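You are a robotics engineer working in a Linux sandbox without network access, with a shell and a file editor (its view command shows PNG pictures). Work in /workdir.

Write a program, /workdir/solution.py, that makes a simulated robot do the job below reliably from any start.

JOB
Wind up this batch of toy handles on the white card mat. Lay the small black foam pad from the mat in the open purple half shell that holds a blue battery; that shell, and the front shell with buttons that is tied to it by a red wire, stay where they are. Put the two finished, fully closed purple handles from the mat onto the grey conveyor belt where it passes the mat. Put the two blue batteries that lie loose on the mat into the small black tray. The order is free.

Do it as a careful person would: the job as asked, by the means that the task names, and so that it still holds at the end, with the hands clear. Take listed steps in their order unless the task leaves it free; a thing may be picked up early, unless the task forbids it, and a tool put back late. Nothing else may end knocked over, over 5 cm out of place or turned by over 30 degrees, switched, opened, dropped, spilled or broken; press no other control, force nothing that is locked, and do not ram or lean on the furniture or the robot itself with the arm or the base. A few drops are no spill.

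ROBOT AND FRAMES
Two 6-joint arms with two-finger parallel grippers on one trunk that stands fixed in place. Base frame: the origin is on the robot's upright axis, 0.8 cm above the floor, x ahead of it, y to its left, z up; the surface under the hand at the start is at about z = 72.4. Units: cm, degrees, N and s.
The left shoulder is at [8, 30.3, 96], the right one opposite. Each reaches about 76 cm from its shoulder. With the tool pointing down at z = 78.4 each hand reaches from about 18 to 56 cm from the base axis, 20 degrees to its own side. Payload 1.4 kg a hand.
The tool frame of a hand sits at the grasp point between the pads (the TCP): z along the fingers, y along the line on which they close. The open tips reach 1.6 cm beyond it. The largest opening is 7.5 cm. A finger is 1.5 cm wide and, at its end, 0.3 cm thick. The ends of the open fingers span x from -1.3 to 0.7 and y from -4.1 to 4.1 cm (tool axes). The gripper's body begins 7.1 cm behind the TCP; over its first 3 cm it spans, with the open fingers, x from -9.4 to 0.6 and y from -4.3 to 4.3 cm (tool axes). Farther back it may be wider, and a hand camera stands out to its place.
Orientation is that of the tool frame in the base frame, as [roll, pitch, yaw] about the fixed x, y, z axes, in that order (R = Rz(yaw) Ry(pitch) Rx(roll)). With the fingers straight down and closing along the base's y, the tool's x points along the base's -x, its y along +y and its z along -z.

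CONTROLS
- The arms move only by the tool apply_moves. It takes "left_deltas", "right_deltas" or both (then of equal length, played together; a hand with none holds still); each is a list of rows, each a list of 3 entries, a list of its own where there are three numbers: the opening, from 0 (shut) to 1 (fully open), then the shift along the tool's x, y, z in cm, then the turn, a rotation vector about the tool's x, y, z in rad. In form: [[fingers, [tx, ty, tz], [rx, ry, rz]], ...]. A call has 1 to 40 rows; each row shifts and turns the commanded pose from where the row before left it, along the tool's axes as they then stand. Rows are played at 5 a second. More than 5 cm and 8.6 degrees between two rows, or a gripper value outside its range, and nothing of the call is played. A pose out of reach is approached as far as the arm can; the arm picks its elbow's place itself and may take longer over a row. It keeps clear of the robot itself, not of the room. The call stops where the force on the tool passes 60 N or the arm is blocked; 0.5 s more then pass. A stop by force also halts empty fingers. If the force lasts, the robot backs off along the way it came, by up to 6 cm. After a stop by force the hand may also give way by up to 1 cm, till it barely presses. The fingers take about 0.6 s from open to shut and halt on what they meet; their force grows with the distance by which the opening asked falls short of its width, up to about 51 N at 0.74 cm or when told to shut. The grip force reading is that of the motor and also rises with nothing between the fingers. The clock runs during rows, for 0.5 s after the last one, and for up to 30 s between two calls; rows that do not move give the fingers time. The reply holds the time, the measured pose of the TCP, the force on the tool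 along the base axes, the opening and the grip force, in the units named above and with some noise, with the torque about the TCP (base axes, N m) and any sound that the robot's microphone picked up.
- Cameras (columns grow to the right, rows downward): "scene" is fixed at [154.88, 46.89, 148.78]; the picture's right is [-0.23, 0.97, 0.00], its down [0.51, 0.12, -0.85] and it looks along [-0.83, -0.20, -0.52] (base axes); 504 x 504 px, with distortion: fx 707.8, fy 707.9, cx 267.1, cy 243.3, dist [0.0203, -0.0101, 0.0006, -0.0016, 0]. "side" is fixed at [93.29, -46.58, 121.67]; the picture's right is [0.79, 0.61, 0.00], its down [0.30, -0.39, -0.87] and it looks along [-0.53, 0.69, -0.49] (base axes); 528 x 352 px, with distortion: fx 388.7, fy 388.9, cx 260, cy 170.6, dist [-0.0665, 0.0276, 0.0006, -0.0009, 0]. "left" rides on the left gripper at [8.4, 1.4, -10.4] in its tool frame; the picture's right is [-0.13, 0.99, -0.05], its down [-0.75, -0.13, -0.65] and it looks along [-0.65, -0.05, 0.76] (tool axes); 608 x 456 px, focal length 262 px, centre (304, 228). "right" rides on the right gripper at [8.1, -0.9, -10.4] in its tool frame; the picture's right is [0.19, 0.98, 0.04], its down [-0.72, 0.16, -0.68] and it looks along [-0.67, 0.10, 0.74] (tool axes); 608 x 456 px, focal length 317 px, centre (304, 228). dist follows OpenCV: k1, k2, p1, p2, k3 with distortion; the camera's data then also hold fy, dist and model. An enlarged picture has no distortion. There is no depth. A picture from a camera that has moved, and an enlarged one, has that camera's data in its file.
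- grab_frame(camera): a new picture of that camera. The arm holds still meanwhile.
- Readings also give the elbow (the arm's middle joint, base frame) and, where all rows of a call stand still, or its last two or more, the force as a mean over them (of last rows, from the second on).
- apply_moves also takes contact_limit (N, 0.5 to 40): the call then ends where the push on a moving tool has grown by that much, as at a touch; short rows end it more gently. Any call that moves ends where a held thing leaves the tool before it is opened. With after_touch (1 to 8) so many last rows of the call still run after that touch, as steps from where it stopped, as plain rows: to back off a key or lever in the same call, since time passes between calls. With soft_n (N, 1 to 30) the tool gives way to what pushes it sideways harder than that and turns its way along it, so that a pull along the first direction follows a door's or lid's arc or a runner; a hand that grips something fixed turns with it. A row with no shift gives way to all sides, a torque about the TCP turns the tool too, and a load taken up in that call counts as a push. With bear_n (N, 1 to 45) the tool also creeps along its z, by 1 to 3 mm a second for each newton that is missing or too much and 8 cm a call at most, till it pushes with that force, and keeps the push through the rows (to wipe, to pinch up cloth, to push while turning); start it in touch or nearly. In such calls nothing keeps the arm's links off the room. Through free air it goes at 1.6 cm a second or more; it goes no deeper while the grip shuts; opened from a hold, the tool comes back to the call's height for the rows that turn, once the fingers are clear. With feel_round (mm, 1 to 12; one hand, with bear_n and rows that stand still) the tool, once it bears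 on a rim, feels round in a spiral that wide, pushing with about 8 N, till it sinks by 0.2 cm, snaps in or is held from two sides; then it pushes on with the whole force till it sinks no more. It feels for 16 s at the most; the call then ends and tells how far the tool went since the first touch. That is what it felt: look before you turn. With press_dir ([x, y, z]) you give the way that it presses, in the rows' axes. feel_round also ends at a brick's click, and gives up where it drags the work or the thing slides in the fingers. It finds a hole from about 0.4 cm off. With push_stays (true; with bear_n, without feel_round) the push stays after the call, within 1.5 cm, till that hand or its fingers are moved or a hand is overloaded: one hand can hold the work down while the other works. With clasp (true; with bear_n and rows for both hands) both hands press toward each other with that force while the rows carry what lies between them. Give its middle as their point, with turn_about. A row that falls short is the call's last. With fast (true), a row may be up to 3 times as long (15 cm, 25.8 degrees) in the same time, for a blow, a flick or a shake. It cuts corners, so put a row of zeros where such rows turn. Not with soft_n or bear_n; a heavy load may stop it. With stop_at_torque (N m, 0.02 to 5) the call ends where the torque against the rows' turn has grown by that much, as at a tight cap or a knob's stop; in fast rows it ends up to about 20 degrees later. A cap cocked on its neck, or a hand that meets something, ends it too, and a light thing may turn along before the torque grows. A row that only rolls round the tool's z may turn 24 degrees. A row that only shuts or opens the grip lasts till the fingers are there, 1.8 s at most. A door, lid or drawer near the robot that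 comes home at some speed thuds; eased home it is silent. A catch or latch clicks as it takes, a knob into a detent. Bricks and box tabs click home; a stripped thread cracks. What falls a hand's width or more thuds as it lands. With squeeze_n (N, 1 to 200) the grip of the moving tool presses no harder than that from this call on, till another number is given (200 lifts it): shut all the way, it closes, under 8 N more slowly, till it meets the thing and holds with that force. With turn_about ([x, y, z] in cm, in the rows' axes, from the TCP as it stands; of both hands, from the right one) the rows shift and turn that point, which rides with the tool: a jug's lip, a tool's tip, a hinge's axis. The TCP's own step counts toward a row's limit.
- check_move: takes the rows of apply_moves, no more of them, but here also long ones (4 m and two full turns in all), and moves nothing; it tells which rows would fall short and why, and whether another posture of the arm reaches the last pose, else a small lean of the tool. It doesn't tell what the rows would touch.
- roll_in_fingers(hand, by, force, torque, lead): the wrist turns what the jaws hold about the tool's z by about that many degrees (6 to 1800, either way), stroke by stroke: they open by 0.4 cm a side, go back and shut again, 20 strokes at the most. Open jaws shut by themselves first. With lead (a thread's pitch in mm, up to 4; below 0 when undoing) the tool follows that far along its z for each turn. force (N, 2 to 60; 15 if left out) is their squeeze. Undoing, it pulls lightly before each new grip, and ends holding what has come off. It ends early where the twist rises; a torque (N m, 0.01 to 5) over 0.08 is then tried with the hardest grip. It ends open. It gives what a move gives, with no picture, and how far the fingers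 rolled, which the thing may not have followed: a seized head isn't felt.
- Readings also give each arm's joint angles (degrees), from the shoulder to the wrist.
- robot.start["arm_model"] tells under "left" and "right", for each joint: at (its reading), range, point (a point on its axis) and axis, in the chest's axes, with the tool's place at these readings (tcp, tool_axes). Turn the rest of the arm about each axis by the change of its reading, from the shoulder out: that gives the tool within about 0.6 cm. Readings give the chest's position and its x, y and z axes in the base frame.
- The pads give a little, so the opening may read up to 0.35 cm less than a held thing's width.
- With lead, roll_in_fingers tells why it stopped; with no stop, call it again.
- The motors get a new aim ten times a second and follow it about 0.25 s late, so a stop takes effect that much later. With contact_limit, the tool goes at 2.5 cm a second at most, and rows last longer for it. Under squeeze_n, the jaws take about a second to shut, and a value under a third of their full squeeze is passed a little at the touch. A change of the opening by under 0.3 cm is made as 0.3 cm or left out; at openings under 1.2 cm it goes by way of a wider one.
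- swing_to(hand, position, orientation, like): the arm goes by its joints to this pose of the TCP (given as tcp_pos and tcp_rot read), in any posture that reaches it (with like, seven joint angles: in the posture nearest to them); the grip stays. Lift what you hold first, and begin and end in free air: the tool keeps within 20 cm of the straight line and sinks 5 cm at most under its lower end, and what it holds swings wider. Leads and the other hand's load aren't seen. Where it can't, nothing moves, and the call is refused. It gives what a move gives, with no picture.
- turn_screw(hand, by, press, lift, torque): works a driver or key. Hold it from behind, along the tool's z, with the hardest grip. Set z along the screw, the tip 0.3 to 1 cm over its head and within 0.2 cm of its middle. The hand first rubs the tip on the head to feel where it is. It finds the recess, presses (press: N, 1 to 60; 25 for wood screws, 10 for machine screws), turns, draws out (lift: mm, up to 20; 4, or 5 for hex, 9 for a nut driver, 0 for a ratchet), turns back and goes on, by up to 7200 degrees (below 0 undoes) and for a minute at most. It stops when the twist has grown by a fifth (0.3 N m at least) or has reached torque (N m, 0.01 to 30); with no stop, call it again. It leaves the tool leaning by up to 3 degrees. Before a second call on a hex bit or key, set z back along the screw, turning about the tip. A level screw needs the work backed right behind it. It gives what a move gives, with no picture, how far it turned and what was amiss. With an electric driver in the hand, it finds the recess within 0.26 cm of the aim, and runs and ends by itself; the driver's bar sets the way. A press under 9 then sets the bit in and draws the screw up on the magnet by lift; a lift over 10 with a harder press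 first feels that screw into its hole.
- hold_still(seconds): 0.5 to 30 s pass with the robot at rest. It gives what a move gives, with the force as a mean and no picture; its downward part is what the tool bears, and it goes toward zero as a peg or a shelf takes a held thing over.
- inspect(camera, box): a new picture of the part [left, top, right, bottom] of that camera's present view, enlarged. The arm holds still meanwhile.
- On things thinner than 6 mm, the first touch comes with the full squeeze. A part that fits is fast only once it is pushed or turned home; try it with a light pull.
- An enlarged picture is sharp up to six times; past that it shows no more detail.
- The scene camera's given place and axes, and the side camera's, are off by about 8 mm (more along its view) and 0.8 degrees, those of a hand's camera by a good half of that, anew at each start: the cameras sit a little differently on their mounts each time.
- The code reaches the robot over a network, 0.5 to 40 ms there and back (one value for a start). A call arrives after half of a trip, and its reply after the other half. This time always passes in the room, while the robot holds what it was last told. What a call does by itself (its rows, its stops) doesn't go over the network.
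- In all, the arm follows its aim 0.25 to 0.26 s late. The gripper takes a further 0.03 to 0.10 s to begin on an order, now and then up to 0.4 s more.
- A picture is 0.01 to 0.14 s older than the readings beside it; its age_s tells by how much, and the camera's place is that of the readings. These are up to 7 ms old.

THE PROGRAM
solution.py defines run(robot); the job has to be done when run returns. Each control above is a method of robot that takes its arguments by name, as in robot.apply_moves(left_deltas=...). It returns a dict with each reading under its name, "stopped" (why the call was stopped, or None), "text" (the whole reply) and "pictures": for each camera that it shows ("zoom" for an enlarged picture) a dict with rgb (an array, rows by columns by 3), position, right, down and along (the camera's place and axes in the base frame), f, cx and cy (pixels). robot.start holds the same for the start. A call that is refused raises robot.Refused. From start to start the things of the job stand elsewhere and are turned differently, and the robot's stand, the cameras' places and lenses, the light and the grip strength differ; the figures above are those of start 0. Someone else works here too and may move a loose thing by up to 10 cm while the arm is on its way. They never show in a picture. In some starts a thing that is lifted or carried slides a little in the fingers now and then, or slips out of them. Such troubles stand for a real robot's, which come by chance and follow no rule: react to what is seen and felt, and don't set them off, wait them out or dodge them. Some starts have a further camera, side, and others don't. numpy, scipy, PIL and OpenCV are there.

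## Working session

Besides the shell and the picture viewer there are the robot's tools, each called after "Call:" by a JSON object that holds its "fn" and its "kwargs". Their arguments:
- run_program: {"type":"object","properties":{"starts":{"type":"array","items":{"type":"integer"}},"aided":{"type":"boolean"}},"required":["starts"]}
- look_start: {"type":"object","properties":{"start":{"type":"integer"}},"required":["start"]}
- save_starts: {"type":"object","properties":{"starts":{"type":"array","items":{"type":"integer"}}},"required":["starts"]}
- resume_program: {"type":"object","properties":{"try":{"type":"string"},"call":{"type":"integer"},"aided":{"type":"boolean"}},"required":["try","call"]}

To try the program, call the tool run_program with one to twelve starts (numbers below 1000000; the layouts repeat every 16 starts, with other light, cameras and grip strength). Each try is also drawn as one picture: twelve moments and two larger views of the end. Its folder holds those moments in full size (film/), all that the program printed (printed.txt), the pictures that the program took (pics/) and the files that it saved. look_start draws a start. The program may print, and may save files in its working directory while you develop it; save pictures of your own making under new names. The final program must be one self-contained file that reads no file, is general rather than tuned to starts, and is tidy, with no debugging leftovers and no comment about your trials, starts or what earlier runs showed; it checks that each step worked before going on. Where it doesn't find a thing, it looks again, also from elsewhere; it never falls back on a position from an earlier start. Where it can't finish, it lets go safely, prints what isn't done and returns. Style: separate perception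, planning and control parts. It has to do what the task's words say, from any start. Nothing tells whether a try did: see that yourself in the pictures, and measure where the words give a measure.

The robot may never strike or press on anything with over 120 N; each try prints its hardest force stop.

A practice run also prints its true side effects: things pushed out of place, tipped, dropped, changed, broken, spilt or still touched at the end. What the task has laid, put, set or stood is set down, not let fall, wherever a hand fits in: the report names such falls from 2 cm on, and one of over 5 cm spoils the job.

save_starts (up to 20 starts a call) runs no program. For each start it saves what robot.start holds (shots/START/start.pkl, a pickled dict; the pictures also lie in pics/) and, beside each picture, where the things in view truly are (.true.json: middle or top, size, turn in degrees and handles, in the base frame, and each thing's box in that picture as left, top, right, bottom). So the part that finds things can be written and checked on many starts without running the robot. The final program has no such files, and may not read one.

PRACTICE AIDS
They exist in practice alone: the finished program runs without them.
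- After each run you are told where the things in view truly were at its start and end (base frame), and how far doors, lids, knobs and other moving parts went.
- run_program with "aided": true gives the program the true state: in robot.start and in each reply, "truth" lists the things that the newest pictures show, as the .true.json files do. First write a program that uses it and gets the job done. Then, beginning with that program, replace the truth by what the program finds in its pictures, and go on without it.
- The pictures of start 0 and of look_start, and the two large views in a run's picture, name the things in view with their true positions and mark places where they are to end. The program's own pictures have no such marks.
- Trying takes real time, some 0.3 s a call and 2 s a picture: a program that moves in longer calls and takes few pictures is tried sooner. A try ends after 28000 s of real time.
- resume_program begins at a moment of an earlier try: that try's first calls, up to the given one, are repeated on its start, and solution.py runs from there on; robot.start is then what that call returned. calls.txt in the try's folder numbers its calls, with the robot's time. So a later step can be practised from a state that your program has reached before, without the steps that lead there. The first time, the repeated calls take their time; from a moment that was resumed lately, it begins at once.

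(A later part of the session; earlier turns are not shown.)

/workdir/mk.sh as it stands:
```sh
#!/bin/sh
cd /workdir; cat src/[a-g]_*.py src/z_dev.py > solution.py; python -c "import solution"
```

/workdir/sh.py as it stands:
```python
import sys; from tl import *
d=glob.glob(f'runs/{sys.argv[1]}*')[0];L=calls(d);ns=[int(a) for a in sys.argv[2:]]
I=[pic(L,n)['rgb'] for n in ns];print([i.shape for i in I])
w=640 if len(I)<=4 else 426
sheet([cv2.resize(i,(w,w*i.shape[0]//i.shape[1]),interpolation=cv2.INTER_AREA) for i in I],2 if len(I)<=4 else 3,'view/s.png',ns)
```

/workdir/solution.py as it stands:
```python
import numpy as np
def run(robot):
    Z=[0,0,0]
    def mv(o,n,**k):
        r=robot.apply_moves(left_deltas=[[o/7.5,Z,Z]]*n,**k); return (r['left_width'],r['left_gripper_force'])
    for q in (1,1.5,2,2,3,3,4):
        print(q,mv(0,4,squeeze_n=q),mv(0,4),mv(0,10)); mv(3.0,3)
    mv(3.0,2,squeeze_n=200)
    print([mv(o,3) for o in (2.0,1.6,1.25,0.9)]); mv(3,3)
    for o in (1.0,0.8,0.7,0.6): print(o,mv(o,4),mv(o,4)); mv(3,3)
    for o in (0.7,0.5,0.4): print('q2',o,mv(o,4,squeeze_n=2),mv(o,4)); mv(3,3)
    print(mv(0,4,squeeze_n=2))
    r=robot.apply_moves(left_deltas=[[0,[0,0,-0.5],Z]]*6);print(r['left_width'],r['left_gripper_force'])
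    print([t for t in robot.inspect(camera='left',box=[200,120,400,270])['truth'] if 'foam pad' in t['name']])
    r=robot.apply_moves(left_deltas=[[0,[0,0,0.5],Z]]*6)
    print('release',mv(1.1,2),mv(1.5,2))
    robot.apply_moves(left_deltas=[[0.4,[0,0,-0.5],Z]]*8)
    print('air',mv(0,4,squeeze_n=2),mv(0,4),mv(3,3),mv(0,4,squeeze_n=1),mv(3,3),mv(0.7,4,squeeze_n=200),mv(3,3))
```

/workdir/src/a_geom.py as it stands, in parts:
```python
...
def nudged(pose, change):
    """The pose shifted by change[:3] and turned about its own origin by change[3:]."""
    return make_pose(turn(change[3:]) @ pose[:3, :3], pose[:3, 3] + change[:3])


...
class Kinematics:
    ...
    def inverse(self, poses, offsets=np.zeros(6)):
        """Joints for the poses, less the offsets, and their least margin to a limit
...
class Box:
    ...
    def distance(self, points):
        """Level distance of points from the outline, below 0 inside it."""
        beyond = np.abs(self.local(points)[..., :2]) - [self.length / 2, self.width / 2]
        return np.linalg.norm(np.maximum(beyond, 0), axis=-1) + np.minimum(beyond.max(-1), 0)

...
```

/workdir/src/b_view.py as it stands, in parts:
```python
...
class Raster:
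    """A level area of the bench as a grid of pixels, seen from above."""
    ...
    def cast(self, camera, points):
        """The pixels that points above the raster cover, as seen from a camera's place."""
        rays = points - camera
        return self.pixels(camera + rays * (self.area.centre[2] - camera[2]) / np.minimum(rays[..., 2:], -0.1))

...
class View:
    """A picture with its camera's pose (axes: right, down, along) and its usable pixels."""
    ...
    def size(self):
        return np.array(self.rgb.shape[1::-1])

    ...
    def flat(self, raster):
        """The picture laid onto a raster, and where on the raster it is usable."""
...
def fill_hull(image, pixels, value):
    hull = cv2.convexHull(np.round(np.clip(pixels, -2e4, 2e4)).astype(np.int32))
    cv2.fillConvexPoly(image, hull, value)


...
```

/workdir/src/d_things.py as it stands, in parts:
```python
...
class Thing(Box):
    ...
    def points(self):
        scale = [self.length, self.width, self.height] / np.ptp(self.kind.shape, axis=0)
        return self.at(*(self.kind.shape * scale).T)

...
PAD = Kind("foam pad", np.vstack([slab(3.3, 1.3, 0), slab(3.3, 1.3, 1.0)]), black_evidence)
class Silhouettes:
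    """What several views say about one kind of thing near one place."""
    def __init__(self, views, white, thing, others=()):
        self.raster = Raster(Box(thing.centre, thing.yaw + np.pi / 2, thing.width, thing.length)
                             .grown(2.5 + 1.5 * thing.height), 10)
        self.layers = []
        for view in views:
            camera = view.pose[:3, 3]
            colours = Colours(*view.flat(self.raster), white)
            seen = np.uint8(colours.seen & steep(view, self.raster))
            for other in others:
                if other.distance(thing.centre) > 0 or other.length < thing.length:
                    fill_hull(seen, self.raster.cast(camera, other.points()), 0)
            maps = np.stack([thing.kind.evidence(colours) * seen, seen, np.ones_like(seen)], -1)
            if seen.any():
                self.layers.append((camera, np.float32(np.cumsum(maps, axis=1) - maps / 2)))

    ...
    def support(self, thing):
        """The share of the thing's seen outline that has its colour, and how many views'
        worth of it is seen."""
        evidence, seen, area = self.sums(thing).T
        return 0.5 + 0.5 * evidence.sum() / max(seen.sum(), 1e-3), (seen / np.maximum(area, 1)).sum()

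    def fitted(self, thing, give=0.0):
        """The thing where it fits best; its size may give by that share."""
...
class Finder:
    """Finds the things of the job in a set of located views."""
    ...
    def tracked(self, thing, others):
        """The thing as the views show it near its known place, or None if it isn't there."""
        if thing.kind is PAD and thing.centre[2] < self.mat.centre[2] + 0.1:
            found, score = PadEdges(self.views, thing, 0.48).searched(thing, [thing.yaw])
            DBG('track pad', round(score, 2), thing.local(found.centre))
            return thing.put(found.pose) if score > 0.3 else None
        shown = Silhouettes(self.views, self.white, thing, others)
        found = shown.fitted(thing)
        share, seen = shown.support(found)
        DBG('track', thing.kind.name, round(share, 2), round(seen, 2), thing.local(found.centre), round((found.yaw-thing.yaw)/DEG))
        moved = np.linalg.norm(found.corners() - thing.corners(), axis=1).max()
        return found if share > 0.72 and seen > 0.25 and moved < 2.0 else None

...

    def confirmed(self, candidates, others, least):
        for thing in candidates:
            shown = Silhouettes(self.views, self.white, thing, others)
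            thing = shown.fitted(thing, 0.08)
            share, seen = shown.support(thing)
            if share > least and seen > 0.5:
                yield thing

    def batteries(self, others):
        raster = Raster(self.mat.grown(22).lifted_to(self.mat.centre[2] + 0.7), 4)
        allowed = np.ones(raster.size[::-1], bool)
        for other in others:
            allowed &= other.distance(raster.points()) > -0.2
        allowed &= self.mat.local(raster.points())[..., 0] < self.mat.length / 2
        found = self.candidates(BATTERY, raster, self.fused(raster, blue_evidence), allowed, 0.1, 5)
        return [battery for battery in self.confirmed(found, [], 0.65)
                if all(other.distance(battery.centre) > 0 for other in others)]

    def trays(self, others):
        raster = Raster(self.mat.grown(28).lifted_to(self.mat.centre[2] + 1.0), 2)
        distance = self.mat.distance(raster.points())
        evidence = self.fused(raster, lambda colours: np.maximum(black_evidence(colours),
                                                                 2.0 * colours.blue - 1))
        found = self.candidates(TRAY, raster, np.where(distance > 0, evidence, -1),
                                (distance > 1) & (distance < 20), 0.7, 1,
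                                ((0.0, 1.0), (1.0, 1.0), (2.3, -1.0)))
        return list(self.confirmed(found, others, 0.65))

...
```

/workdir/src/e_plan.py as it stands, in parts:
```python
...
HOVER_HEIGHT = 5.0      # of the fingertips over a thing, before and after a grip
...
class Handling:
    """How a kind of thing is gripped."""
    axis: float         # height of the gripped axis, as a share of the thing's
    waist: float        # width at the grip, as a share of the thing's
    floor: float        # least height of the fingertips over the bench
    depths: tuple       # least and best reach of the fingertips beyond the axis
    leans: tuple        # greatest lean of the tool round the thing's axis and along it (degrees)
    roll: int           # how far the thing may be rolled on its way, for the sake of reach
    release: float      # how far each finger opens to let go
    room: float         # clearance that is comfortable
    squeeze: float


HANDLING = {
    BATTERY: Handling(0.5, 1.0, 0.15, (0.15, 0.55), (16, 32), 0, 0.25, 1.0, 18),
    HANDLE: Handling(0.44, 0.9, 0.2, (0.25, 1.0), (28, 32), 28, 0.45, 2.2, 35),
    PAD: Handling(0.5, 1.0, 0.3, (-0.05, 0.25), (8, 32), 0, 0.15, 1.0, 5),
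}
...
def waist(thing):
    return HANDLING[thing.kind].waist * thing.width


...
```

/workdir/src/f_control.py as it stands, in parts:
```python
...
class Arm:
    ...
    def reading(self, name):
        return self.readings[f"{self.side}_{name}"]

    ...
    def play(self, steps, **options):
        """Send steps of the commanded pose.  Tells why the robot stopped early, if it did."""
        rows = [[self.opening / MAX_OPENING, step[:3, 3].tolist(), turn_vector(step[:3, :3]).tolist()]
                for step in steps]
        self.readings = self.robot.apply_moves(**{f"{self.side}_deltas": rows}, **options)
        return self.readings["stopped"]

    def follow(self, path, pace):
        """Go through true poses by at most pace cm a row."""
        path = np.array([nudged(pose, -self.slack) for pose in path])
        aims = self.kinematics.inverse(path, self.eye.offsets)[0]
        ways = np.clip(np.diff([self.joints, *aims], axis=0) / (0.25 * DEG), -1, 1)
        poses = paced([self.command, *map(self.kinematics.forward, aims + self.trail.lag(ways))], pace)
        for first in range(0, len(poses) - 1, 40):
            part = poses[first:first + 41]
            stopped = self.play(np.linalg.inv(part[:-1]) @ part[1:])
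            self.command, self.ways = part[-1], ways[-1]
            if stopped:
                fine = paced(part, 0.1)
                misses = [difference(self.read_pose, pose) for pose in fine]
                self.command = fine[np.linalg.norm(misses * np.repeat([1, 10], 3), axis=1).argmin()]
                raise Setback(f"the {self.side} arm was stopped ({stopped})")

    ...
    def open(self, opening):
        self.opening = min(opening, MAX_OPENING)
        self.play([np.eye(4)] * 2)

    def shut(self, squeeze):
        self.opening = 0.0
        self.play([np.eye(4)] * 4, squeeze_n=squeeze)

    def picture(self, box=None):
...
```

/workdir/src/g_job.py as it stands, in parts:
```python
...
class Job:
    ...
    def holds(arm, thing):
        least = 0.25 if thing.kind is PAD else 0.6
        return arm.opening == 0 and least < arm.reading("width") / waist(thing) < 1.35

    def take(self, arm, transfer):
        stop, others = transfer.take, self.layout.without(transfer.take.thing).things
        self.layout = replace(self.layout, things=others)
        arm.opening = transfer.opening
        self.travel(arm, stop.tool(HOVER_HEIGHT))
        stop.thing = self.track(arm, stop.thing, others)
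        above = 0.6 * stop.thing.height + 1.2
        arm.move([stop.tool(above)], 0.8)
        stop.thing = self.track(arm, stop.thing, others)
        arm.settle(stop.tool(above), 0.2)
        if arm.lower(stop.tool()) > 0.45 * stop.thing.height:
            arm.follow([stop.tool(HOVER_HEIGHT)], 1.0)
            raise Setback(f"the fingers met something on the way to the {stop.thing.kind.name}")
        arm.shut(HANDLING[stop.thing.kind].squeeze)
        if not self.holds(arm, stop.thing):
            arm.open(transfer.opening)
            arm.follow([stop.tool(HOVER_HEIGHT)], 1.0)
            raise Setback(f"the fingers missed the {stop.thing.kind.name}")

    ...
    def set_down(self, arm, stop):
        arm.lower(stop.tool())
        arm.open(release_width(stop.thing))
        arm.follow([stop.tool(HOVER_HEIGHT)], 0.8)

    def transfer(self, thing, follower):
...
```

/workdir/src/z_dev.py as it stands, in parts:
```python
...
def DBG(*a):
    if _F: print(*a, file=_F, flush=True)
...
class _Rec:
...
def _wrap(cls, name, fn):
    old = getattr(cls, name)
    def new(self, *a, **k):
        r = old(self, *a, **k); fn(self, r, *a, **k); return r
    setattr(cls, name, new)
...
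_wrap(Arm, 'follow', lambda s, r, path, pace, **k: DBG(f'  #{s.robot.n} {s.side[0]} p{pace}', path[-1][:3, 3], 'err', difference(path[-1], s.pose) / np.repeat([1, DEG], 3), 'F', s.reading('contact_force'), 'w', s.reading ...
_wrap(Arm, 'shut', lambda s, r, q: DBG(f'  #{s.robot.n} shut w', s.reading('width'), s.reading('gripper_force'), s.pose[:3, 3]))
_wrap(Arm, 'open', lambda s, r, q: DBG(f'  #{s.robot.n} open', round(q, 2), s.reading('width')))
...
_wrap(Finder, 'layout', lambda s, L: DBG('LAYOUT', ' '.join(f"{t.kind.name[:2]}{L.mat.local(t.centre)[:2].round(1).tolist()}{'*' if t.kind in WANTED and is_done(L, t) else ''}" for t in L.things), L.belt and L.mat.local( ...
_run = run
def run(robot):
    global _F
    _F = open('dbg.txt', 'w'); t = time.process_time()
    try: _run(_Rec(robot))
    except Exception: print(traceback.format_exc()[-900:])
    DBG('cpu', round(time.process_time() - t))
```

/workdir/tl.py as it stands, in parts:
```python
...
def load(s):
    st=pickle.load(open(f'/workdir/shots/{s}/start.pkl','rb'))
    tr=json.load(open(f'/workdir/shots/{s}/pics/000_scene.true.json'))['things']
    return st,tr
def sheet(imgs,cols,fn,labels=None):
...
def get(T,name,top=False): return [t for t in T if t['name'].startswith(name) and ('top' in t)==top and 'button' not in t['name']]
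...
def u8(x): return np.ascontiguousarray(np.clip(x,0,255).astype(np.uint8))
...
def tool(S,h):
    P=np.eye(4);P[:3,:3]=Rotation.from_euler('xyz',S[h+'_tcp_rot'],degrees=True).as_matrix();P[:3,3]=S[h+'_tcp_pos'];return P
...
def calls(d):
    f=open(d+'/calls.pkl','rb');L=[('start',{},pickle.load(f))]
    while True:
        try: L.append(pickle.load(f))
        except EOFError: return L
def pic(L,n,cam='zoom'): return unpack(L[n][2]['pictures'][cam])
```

```bash
cd /workdir && ls -la runs/009_start0/calls.pkl && python - <<'EOF'
p='src/f_control.py';s=open(p).read()
s=s.replace("""        path = np.array([nudged(pose, -self.slack) for pose in path])
        aims = self.kinematics.inverse(path, self.eye.offsets)[0]
        ways = np.clip(np.diff([self.joints, *aims], axis=0) / (0.25 * DEG), -1, 1)
""","""        path = np.array([nudged(pose, -self.slack) for pose in [self.pose, *path]])
        aims = self.kinematics.inverse(path, self.eye.offsets)[0]
        ways = np.clip(np.diff(aims, axis=0) / (0.25 * DEG), -1, 1)
        ways = np.vstack([ways[0], ways])
""")
s=s.replace('''"""Go through true poses by at most pace cm a row."""''','''"""Go through true poses by at most pace cm a row, taking up the joints' play first."""''')
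s=s.replace("""    def shut(self, squeeze):
        self.opening = 0.0
        self.play([np.eye(4)] * 4, squeeze_n=squeeze)
""","""    def shut(self, opening, squeeze):
        self.opening = opening
        self.play([np.eye(4)] * 5, squeeze_n=squeeze)
""")
s=s.replace("self.play([np.eye(4)] * 2)","self.play([np.eye(4)] * 3, squeeze_n=10)")
open(p,'w').write(s)

p='src/e_plan.py';s=open(p).read()
s=s.replace("""    squeeze: float

""","""    squeeze: float
    shut: float = 0.0   # the opening that the fingers don't pass

""")
s=s.replace("(28, 32), 28, 0.45, 2.2, 35)","(28, 32), 28, 0.7, 2.2, 35)")
s=s.replace("0, 0.15, 1.0, 5)","0, 0.2, 1.0, 2, 0.3)")
open(p,'w').write(s)

p='src/g_job.py';s=open(p).read()
s=s.replace("""        least = 0.25 if thing.kind is PAD else 0.6
        return arm.opening == 0 and least < arm.reading("width") / waist(thing) < 1.35
""","""        if thing.kind is PAD:
            return arm.reading("width") > arm.opening + 0.22 or arm.reading("gripper_force") > 1.5
        return 0.6 < arm.reading("width") / waist(thing) < 1.35
""")
s=s.replace("arm.shut(HANDLING[stop.thing.kind].squeeze)","arm.shut(rule.shut, rule.squeeze)")
s=s.replace("""        self.layout = replace(self.layout, things=others)
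""","""        rule, self.layout = HANDLING[stop.thing.kind], replace(self.layout, things=others)
""")
s=s.replace("        arm.follow([stop.tool(HOVER_HEIGHT)], 0.8)\n","        arm.follow([stop.tool(HOVER_HEIGHT)], 0.4)\n")
open(p,'w').write(s)

p='src/d_things.py';s=open(p).read()
s=s.replace("""            for other in others:
                if other.distance(thing.centre) > 0 or other.length < thing.length:
                    fill_hull(seen, self.raster.cast(camera, other.points()), 0)
            maps = np.stack([thing.kind.evidence(colours) * seen, seen, np.ones_like(seen)], -1)
""","""            evidence = np.float32(thing.kind.evidence(colours))
            for other in others:
                outline = self.raster.cast(camera, other.points())
                if other.kind is thing.kind:
                    fill_hull(evidence, outline, -0.3)
                elif other.distance(thing.centre) > 0 or other.length < thing.length:
                    fill_hull(seen, outline, 0)
            maps = np.stack([evidence * seen, seen, np.ones_like(seen)], -1)
""")
s=s.replace("""    def confirmed(self, candidates, others, least):
        for thing in candidates:
            shown = Silhouettes(self.views, self.white, thing, others)
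            thing = shown.fitted(thing, 0.08)
            share, seen = shown.support(thing)
            if share > least and seen > 0.5:
                yield thing
""","""    def confirmed(self, candidates, others):
        found = []
        for thing in candidates:
            shown = Silhouettes(self.views, self.white, thing, others + found)
            thing = shown.fitted(thing, 0.08)
            share, seen = shown.support(thing)
            if share > 0.65 and seen > 0.5:
                found.append(thing)
        return found
""")
s=s.replace("self.confirmed(found, [], 0.65)","self.confirmed(found, [])").replace("list(self.confirmed(found, others, 0.65))","self.confirmed(found, others)")
s=s.replace("seen > 0.25 and","seen > 0.1 and")
open(p,'w').write(s)

p='src/z_dev.py';s=open(p).read()
s=s.replace("lambda s, r, q: DBG(f'  #{s.robot.n} shut w'","lambda s, r, *q: DBG(f'  #{s.robot.n} shut w'")
s=s.replace("_run = run","""def _bx(t): return None if t is None else (t.kind.name if isinstance(t, Thing) else None, t.centre, t.yaw, t.length, t.width, t.height)
def _dump(F, what, **k):
    V = [(cv2.imencode('.png', np.uint8(np.clip(v.rgb + 0.5, 0, 255)))[1], v.pose, v.lens, cv2.imencode('.png', np.uint8(v.usable > 0.99))[1]) for v in F.views]
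    if _F: pickle.dump(dict(what=what, n=_R.n, mat=_bx(F.mat), white=F.white, views=V, **k), open('finder.pkl', 'ab'))
_wrap(Finder, 'layout', lambda s, L: _dump(s, 'layout', things=[_bx(t) for t in L.things], belt=_bx(L.belt)))
_wrap(Finder, 'tracked', lambda s, r, thing, others: _dump(s, 'track', thing=_bx(thing), found=_bx(r), things=[_bx(t) for t in others]))
_run = run""")
s=s.replace("    global _F\n","    global _F, _R\n").replace("try: _run(_Rec(robot))","_R = _Rec(robot)\n    try: _run(_R)")
open(p,'w').write(s)
EOF
cat >> tl.py <<'EOF'
def finds(d,G,what=None):
    import types
    f=open(d+'/finder.pkl','rb');K={k.name:k for k in vars(G).values() if isinstance(k,G.Kind)}
    def bx(b): return None if b is None else G.Box(*b[1:]) if b[0] is None else G.Thing(*b[1:],K[b[0]])
    while True:
        try: r=pickle.load(f)
        except EOFError: return
        if what and r['what']!=what: continue
        r['views']=[G.View(np.float32(cv2.imdecode(a,1)),p,l,np.float32(cv2.imdecode(u,0))) for a,p,l,u in r['views']]
        for k in ('mat','belt','thing','found'): r[k]=bx(r.get(k))
        r['things']=[bx(t) for t in r['things']]
        yield types.SimpleNamespace(**r)
EOF
./mk.sh
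```

```text
-rw-r--r-- 1 agent agent 79984685 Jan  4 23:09 runs/009_start0/calls.pkl
```

Call:
{"fn": "run_program", "kwargs": {"starts": [0,11], "aided": true}}

```text
start 0: the program ran to its end; ended at 331 s after 201 calls; force stops 0; side effects: none; picture: runs/012_start0/film.png
truly, at the start (base frame, cm): foam pad middle [41.5, 39.0, 73.1]; toy handle number one middle [39.2, 27.1, 73.2], turned -76.0 degrees; finished handle number twelve middle [52.2, 17.5, 74.1], turned 180.0 degrees; conveyor belt top [69.0, 28.5, 72.3], turned -85.0 degrees; finished handle number fourteen middle [27.3, 16.2, 74.1], turned 7.0 degrees; spare battery middle [37.1, 12.7, 73.2], turned 40.0 degrees; small parts tray top [29.8, -3.1, 72.6], turned 178.0 degrees; spare battery middle [42.7, 12.1, 73.2], turned 38.0 degrees; small parts tray middle [29.8, -3.1, 73.2], turned 178.0 degrees; crumpled wad of tape middle [26.9, 5.0, 72.6], turned -10.0 degrees; crumpled wad of tape middle [30.4, 5.1, 72.6], turned -123.0 degrees; card mat top [38.2, 29.9, 72.5], turned -83.0 degrees; battery middle [40.3, 27.4, 73.6], turned -76.0 degrees; battery lead middle [36.9, 24.7, 73.5]; toy handle number one minus button middle [37.5, 22.6, 74.5], slid to -0.0 (shut 0.0, open 0.1); flat strip of tape middle [23.1, 30.9, 72.6], turned -53.0 degrees
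truly, at the end (base frame, cm): foam pad middle [34.8, 25.9, 74.1]; toy handle number one middle [39.2, 27.1, 73.2], turned -75.0 degrees; finished handle number twelve middle [59.7, 45.8, 73.9], turned -174.0 degrees; conveyor belt top [69.0, 28.5, 72.3], turned -85.0 degrees; finished handle number fourteen middle [61.7, 26.8, 73.9], turned 6.0 degrees; spare battery middle [29.6, -5.3, 73.2], turned -28.0 degrees; small parts tray top [29.8, -3.1, 72.6], turned 178.0 degrees; spare battery middle [30.4, -0.6, 73.2], turned -39.0 degrees; crumpled wad of tape middle [23.8, 54.1, 77.3], turned -13.0 degrees; speed dial middle [47.8, -44.2, 79.2], turned to 0.0 degrees (shut -90.0, open 90.0); stop button middle [47.3, -39.1, 78.7], slid to -0.0 (shut 0.0, open 0.4); direction switch middle [48.2, -48.9, 79.2], turned to -30.0 degrees (shut -30.0, open 30.0); start button middle [46.9, -35.3, 78.7], slid to -0.0 (shut 0.0, open 0.4); flat strip of tape middle [24.2, 51.5, 72.6], turned -100.0 degrees; main switch middle [48.7, -53.6, 79.2], turned to 45.0 degrees (shut -45.0, open 45.0); flat strip of tape middle [23.1, 30.9, 72.6], turned -53.0 degrees
truly, parts that move: toy handle number one minus button slides from 0 (shut) to 1 (open) mm: -0 at the start, -0 to -0 on the way, -0 at the end; finished handle number fourteen minus button slides from 0 (shut) to 1 (open) mm: -0 at the start, -0 to -0 on the way, -0 at the end; finished handle number fourteen plus button slides from 0 (shut) to 1 (open) mm: -0 at the start, -0 to -0 on the way, -0 at the end; finished handle number fourteen mode button slides from 0 (shut) to 1 (open) mm: -0 at the start, -0 to -0 on the way, -0 at the end; finished handle number fourteen power button slides from 0 (shut) to 1 (open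) mm: -0 at the start, -0 to -0 on the way, -0 at the end; speed dial turns from -90 (shut) to 90 (open) degrees: 0 at the start, 0 to 0 on the way, 0 at the end; stop button slides from 0 (shut) to 4 (open) mm: -0 at the start, -0 to -0 on the way, -0 at the end; start button slides from 0 (shut) to 4 (open) mm: -0 at the start, -0 to -0 on the way, -0 at the end
Not done: 1 x foam pad not seen at its goal.

start 11: the program ran to its end; ended at 348 s after 223 calls; force stops 0; side effects: none; picture: runs/012_start11/film.png
truly, at the start (base frame, cm): foam pad middle [56.6, 14.7, 84.7]; toy handle number one middle [51.2, 2.0, 84.9], turned -88.0 degrees; finished handle number twelve middle [35.5, -8.5, 85.9], turned 174.0 degrees; conveyor belt top [84.9, -3.7, 83.8], turned -97.0 degrees; finished handle number fourteen middle [63.6, -16.5, 85.9], turned 163.0 degrees; spare battery middle [53.3, -15.5, 84.8], turned 93.0 degrees; small parts tray top [47.2, -27.6, 84.1], turned -93.0 degrees; spare battery middle [59.1, -10.9, 84.8], turned -130.0 degrees; flat strip of tape middle [40.4, 32.9, 84.1], turned -112.0 degrees; crumpled wad of tape middle [40.7, 36.0, 89.6], turned -22.0 degrees; small parts tray middle [47.2, -27.6, 84.9], turned -93.0 degrees; crumpled wad of tape middle [36.0, -20.4, 84.2], turned -135.0 degrees; wire tool rest middle [50.0, -37.3, 86.7], turned -95.0 degrees; crumpled wad of tape middle [32.1, -19.6, 84.2], turned -22.0 degrees; spare back shell middle [44.0, -43.7, 84.9], turned -95.0 degrees; spare back shell middle [40.8, -47.6, 84.9], turned 85.0 degrees
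truly, at the end (base frame, cm): foam pad middle [46.9, 2.0, 85.9]; toy handle number one middle [51.2, 2.0, 84.9], turned -88.0 degrees; finished handle number twelve middle [84.2, 17.0, 85.7], turned 0.0 degrees; conveyor belt top [84.9, -3.7, 83.8], turned -97.0 degrees; finished handle number fourteen middle [74.1, -13.2, 85.7], turned 174.0 degrees; spare battery middle [49.8, -28.6, 84.9], turned 97.0 degrees; small parts tray top [47.2, -27.6, 84.1], turned -93.0 degrees; spare battery middle [44.2, -27.0, 84.9], turned 110.0 degrees; crumpled wad of tape middle [40.7, 36.0, 89.6], turned -22.0 degrees; spare back shell middle [40.8, -47.6, 84.9], turned 85.0 degrees; shell tray middle [41.9, -49.8, 86.3], turned -95.0 degrees; spare back shell middle [44.0, -43.7, 84.9], turned -95.0 degrees; cracked back shell middle [42.9, -52.3, 84.9], turned -95.0 degrees; spare back shell middle [39.8, -56.2, 84.9], turned 85.0 degrees; flat strip of tape middle [40.4, 32.9, 84.1], turned -112.0 degrees; wire tool rest middle [50.0, -37.3, 86.7], turned -95.0 degrees
truly, parts that move: finished handle number twelve power button slides from 0 (shut) to 1 (open) mm: -0 at the start, -0 to -0 on the way, -0 at the end; toy handle number one plus button slides from 0 (shut) to 1 (open) mm: -0 at the start, -0 to -0 on the way, -0 at the end; toy handle number one mode button slides from 0 (shut) to 1 (open) mm: -0 at the start, -0 to -0 on the way, -0 at the end; toy handle number one minus button slides from 0 (shut) to 1 (open) mm: -0 at the start, -0 to -0 on the way, -0 at the end; toy handle number one power button slides from 0 (shut) to 1 (open) mm: -0 at the start, -0 to -0 on the way, -0 at the end; finished handle number twelve mode button slides from 0 (shut)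 to 1 (open) mm: -0 at the start, -0 to -0 on the way, -0 at the end; finished handle number twelve plus button slides from 0 (shut) to 1 (open) mm: -0 at the start, -0 to -0 on the way, -0 at the end; finished handle number twelve minus button slides from 0 (shut) to 1 (open) mm: -0 at the start, -0 to -0 on the way, -0 at the end
Looking again: the handle isn't where it was expected.
Looking again: the foam pad isn't where it was expected.
Not done: 1 x foam pad not seen at its goal.
```

View /workdir/runs/012_start11/film.png

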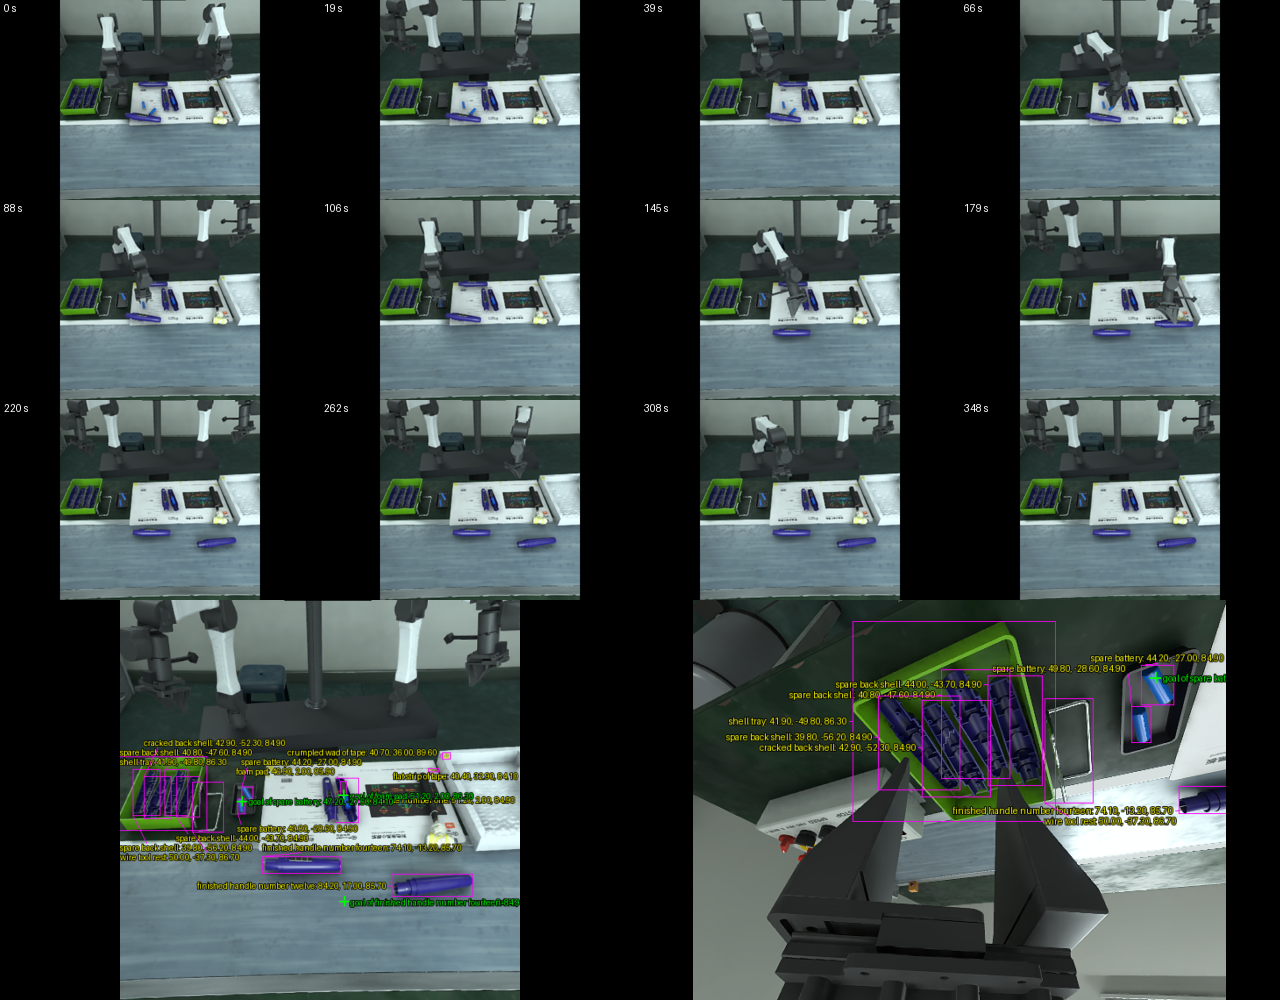

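```bash
cd /workdir && for s in 0 11; do awk '/^PLAN foam/{c++} c>=1' runs/012_start$s/dbg.txt | grep -v 'p3.0' | sed 's/  */ /g' | head -30 | grep -v 'p0.[48]' | cut -c1-150; grep '^LAY\|^PLAN' runs/012_start$s/dbg.txt | cut -c1-150; done
```

```text
PLAN foam pad left a-0>-0 b0 open3.0 m26 @-4.4,0.0,0 c1.9 lift4.0 [40.75 39.17 71.28] [33.94 26.11 72.23]
 #112 sight 85 slack [ 0.43 -0.2 -0.07 -0.3 -0.12 -0.18]
track pad 0.82 [-0.07 -0. 0. ]
 #115 sight 79 slack [ 0.56 -0.17 -0.13 -0.38 -0.09 -0.19]
track pad 0.62 [ 0.06 -0.05 0. ]
 #120 shut w 0.73 2.5 [40.74 39.19 73.26]
 #122 l p2.0 [33.94 26.11 77.18] err [ 0.02 0.04 0.04 -0.17 0.07 0.39] F [3.1, 1.5, -1.5] w 0.73
 #123 sight 99 slack [ 0.26 0.12 -0.25 0.16 0.01 0.12]
track open shell 0.86 0.19 [0.18 0.14 0. ] 1
 #125 sight 95 slack [ 0.26 0.13 -0.2 0.25 0.01 0.02]
 #129 open 1.75 1.69
 #131 sight 110 slack [ 0.16 0.07 -0.24 0.19 0.02 -0.04]
track foam pad 0.92 1.0 [-0.08 -0.12 0. ] 0
 #134 sight 106 slack [ 0.06 -0.07 -0.18 -0.03 -0.02 -0.2 ]
 #136 sight 136 slack [-0.04 0.15 -0.21 0.07 -0.11 0.15]
 #138 sight 142 slack [-0.11 0.16 -0.12 0.22 -0.05 0.06]
 #141 sight 98 slack [ 0.1 -0.14 -0.13 -0.12 0.03 -0.02]
 #143 sight 78 slack [-0.1 -0.07 -0.06 -0.28 -0.1 0.22]
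 #145 sight 26 slack [-0.05 0.06 0.03 0.07 0.05 0.12]
LAYOUT ha[-5.7, -22.6]* ha[13.5, -23.1]* fr[-6.6, 0.4] op[-2.6, -0.2] ba[-33.6, 13.5]* ba[-29.1, 12.1]* tr[-31.3, 12.9] [ -0. -15.87 -0.2 ]
LAYOUT ha[-13.5, -12.2] ha[-12.2, 12.9] fr[-6.7, 0.3] op[-2.6, -0.2] ba[-16.6, 3.7] ba[-18.0, -1.9] tr[-31.3, 13.0] fo[9.0, -4.2] [ -0.   -16.12  -0.2
PLAN battery left a0>0 b-8 open3.0 m34 @2.6,-0.0,-36 c3.0 lift3.0 [41.83 12.15 71.28] [28.82 -0.37 71.38]
PLAN battery left a0>0 b-8 open2.9 m32 @-2.1,-0.0,-24 c2.3 lift3.0 [36.13 12.81 71.28] [28.7  -4.79 71.38]
PLAN handle left a-8>-8 b0 open4.8 m9 @13.8,6.7,0 c1.2 lift2.5 [51.45 17.84 71.28] [59.1  46.12 71.08]
PLAN handle left a8>8 b-8 open4.9 m8 @-5.9,6.8,0 c1.2 lift3.0 [26.37 16.04 71.28] [60.93 26.48 71.08]
PLAN foam pad left a-0>-0 b0 open3.0 m26 @-4.4,0.0,0 c1.9 lift4.0 [40.75 39.17 71.28] [33.94 26.11 72.23]
LAYOUT ha[-5.7, -22.6]* ha[13.5, -23.1]* fr[-6.6, 0.4] op[-2.6, -0.2] ba[-33.6, 13.5]* ba[-29.1, 12.1]* tr[-31.3, 12.9] [ -0.   -15.87  -0.2 ]
LAYOUT ha[13.4, -23.1]* ha[-6.1, -22.6]* fr[-6.6, 0.5] op[-2.6, -0.3] ba[-33.8, 13.7]* ba[-29.1, 12.4]* tr[-31.2, 13.0] [ -0.   -16.12  -0.2 ]
LAYOUT ha[-6.0, -22.6]* ha[13.3, -23.0]* op[-4.4, 0.4] ba[-33.7, 13.4]* ba[-29.2, 12.4]* tr[-31.3, 12.9] [ -0.   -16.12  -0.2 ]
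PLAN foam pad left a4>4 b-24 open3.1 m10 @-4.9,0.0,-0 c3.9 lift4.0 [56.75 13.74 84.39] [46.17 1.11 85.46]
 #134 sight 20 slack [ 0.25 -0.41 -0.56 0.49 -0.58 0.27]
track pad 0.49 [-0.46 0.32 0. ]
 #137 sight 83 slack [ 0.05 0.46 -0.3 0.68 -0.47 0.31]
track pad 0.89 [ 0.58 -0.43 0. ]
 #142 shut w 0.9 1.1 [56.39 14.55 86.09]
 #144 l p2.0 [45.51 1. 90.44] err [-0.11 0.18 -0.14 -0.2 0.08 0.21] F [-5.9, 4.8, -1.3] w 0.9
 #145 sight 104 slack [ 0.07 0.16 -0.07 -0.33 0.18 0.02]
track open shell 0.85 0.34 [ 0.26 -0.14 0. ] -1
 #147 sight 98 slack [ 0.04 0.14 -0.07 -0.34 0.2 0.06]
 #151 open 1.8 1.79
 #153 sight 118 slack [ 0.03 0.17 -0.17 -0.28 0.23 0.08]
track foam pad 0.61 1.0 [-0.21 -0.25 0. ] -6
 #156 sight 131 slack [-0.09 0.16 -0.18 -0.35 -0.05 -0.15]
 #158 sight 165 slack [-0.14 0.13 -0.15 0.25 -0.07 0.19]
 #160 sight 139 slack [ 0.17 0.28 -0.24 -0.19 -0.09 0.02]
 #163 sight 109 slack [ 0.07 -0.08 0.15 -0.03 0.46 -0.11]
 #165 sight 99 slack [ 0.08 0.19 0.11 -0.07 0.12 0.15]
 #167 sight 26 slack [0.12 0.25 0.02 0.05 0.13 0.11]
LAYOUT ha[13.9, -31.7]* ha[-16.5, -23.9]* fr[-7.9, 0.7] op[-3.5, -0.1] ba[-33.8, -1.3]* ba[-32.7, 4.5]* tr[-33.1, 1.4] [ 0. -18.2 -0.2]
LAYOUT ha[-20.5, -14.1] ha[-14.7, 14.4] fr[-7.9, 0.6] op[-3.5, -0.1] ba[-20.6, -3.7] ba[-15.6, -9.1] tr[-33.0, 1.4] fo[9.5, -4.7] [  0.  -18.2  -0.2]
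PLAN battery right a8>8 b8 open3.1 m5 @3.0,-0.5,24 c4.1 lift3.0 [ 58.99 -11.72  84.39] [ 44.07 -27.42  84.49]
PLAN battery right a-0>-0 b-16 open3.1 m19 @-2.4,0.5,12 c1.3 lift3.0 [ 53.17 -16.2   84.39] [ 49.32 -28.98  84.49]
PLAN handle right a-20>-48 b-16 open5.2 m7 @-15.6,7.0,0 c13.4 lift2.5 [ 63.54 -16.99  84.39] [ 74.1  -13.3   84.19]
PLAN handle left a-24>-52 b-8 open5.2 m5 @13.4,5.3,0 c7.9 lift3.5 [35.67 -8.78 84.39] [76.49 15.6  84.19]
LAYOUT ha[-16.5, -24.0]* ha[14.3, -31.9]* fr[-7.9, 0.8] op[-3.4, -0.2] ba[-33.8, -1.3]* ba[-32.8, 4.4]* tr[-33.1, 1.5] fo[9.5, -4.7] [  0.  -18.2  -0.
PLAN foam pad left a4>4 b-24 open3.1 m10 @-4.9,0.0,-0 c3.9 lift4.0 [56.75 13.74 84.39] [46.17  1.11 85.46]
LAYOUT ha[13.9, -31.7]* ha[-16.5, -23.9]* fr[-7.9, 0.7] op[-3.5, -0.1] ba[-33.8, -1.3]* ba[-32.7, 4.5]* tr[-33.1, 1.4] [  0.  -18.2  -0.2]
LAYOUT ha[14.2, -31.8]* ha[-16.5, -24.0]* fr[-7.9, 0.7] op[-3.5, -0.1] ba[-33.8, -1.2]* ba[-32.8, 4.5]* tr[-33.1, 1.5] [  0.  -18.2  -0.2]
LAYOUT ha[-16.5, -24.0]* ha[14.2, -31.8]* fr[-7.9, 0.8] op[-3.4, -0.1] ba[-33.8, -1.3]* ba[-32.8, 4.5]* tr[-33.1, 1.4] [  0.  -18.2  -0.2]
```

```bash
cd /workdir && cat > t22.py <<'EOF'
from tl import *
import solution as G
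I=[]
for d,ns in (('runs/012_start0',(132,)),('runs/012_start11',(154,))):
    L=calls(d)
    for n in ns:
        I.append(pic(L,n)['rgb'][:400,80:506])
        print([t for t in L[n][2]['truth'] if t['name'] in('foam pad','toy handle number one','battery','battery lead')])
    R=list(finds(d,G,'layout'))
    for r,k in ((R[0],4),(R[-1],3)):
        sh=[t for t in R[0].things if t.kind is G.OPEN_SHELL][0]
        ra=G.Raster(G.Box(sh.at(0,0,1.3),sh.yaw,19,8),22.4)
        vs=[v for v in r.views if v.size[0]==608]
        I.append(np.vstack([u8(255*(v.flat(ra)[0]/255)**.6) for v in vs[2:4]]))
sheet(I,3,'view/s.png')
EOF
python t22.py; ls runs/012_start11/film
```

```text
[{'name': 'foam pad', 'centre': [34.8, 25.9, 74.1], 'corners': [[36.5, 25.7, 74.2], [36.2, 27.0, 74.4], [33.0, 26.2, 74.0], [33.3, 24.9, 73.9]], 'top_z': 74.8}, {'name': 'toy handle number one', 'centre': [39.2, 27.1, 73.2], 'size': [3.6, 16.4, 1.8], 'yaw': -75.0, 'tilt': 2, 'foot_top_z': [72.0, 74.5]}, {'name': 'battery lead', 'centre': [36.9, 24.7, 73.5], 'corners': [[37.9, 26.7, 73.8], [37.6, 26.6, 73.8], [36.6, 22.5, 73.2], [36.6, 22.5, 73.2]], 'top_z': 74.3}, {'name': 'battery', 'centre': [40.3, 27.3, 73.6], 'size': [1.3, 4.8, 1.3], 'yaw': -75.0, 'tilt': 2, 'foot_top_z': [72.8, 74.3]}]
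[{'name': 'foam pad', 'centre': [46.9, 2.0, 85.9], 'corners': [[48.8, 1.2, 85.5], [48.9, 2.7, 85.5], [45.0, 2.8, 86.2], [45.0, 1.3, 86.3]], 'top_z': 87.2}, {'name': 'toy handle number one', 'centre': [51.2, 2.0, 84.9], 'size': [4.1, 18.8, 2.0], 'yaw': -88.0, 'tilt': 2, 'foot_top_z': [83.5, 86.3]}, {'name': 'battery lead', 'centre': [48.1, -0.1, 85.1], 'corners': [[49.7, 2.0, 85.5], [49.3, 1.9, 85.6], [47.2, -2.5, 84.9], [47.2, -2.5, 84.9]], 'top_z': 86.1}, {'name': 'battery', 'centre': [52.5, 2.1, 85.3], 'size': [1.5, 5.5, 1.5], 'yaw': -88.0, 'tilt': 2, 'foot_top_z': [84.4, 86.1]}]
00_0s.png
01_19s.png
02_39s.png
03_66s.png
04_88s.png
05_106s.png
06_145s.png
07_179s.png
08_220s.png
09_262s.png
10_308s.png
11_348s.png
```

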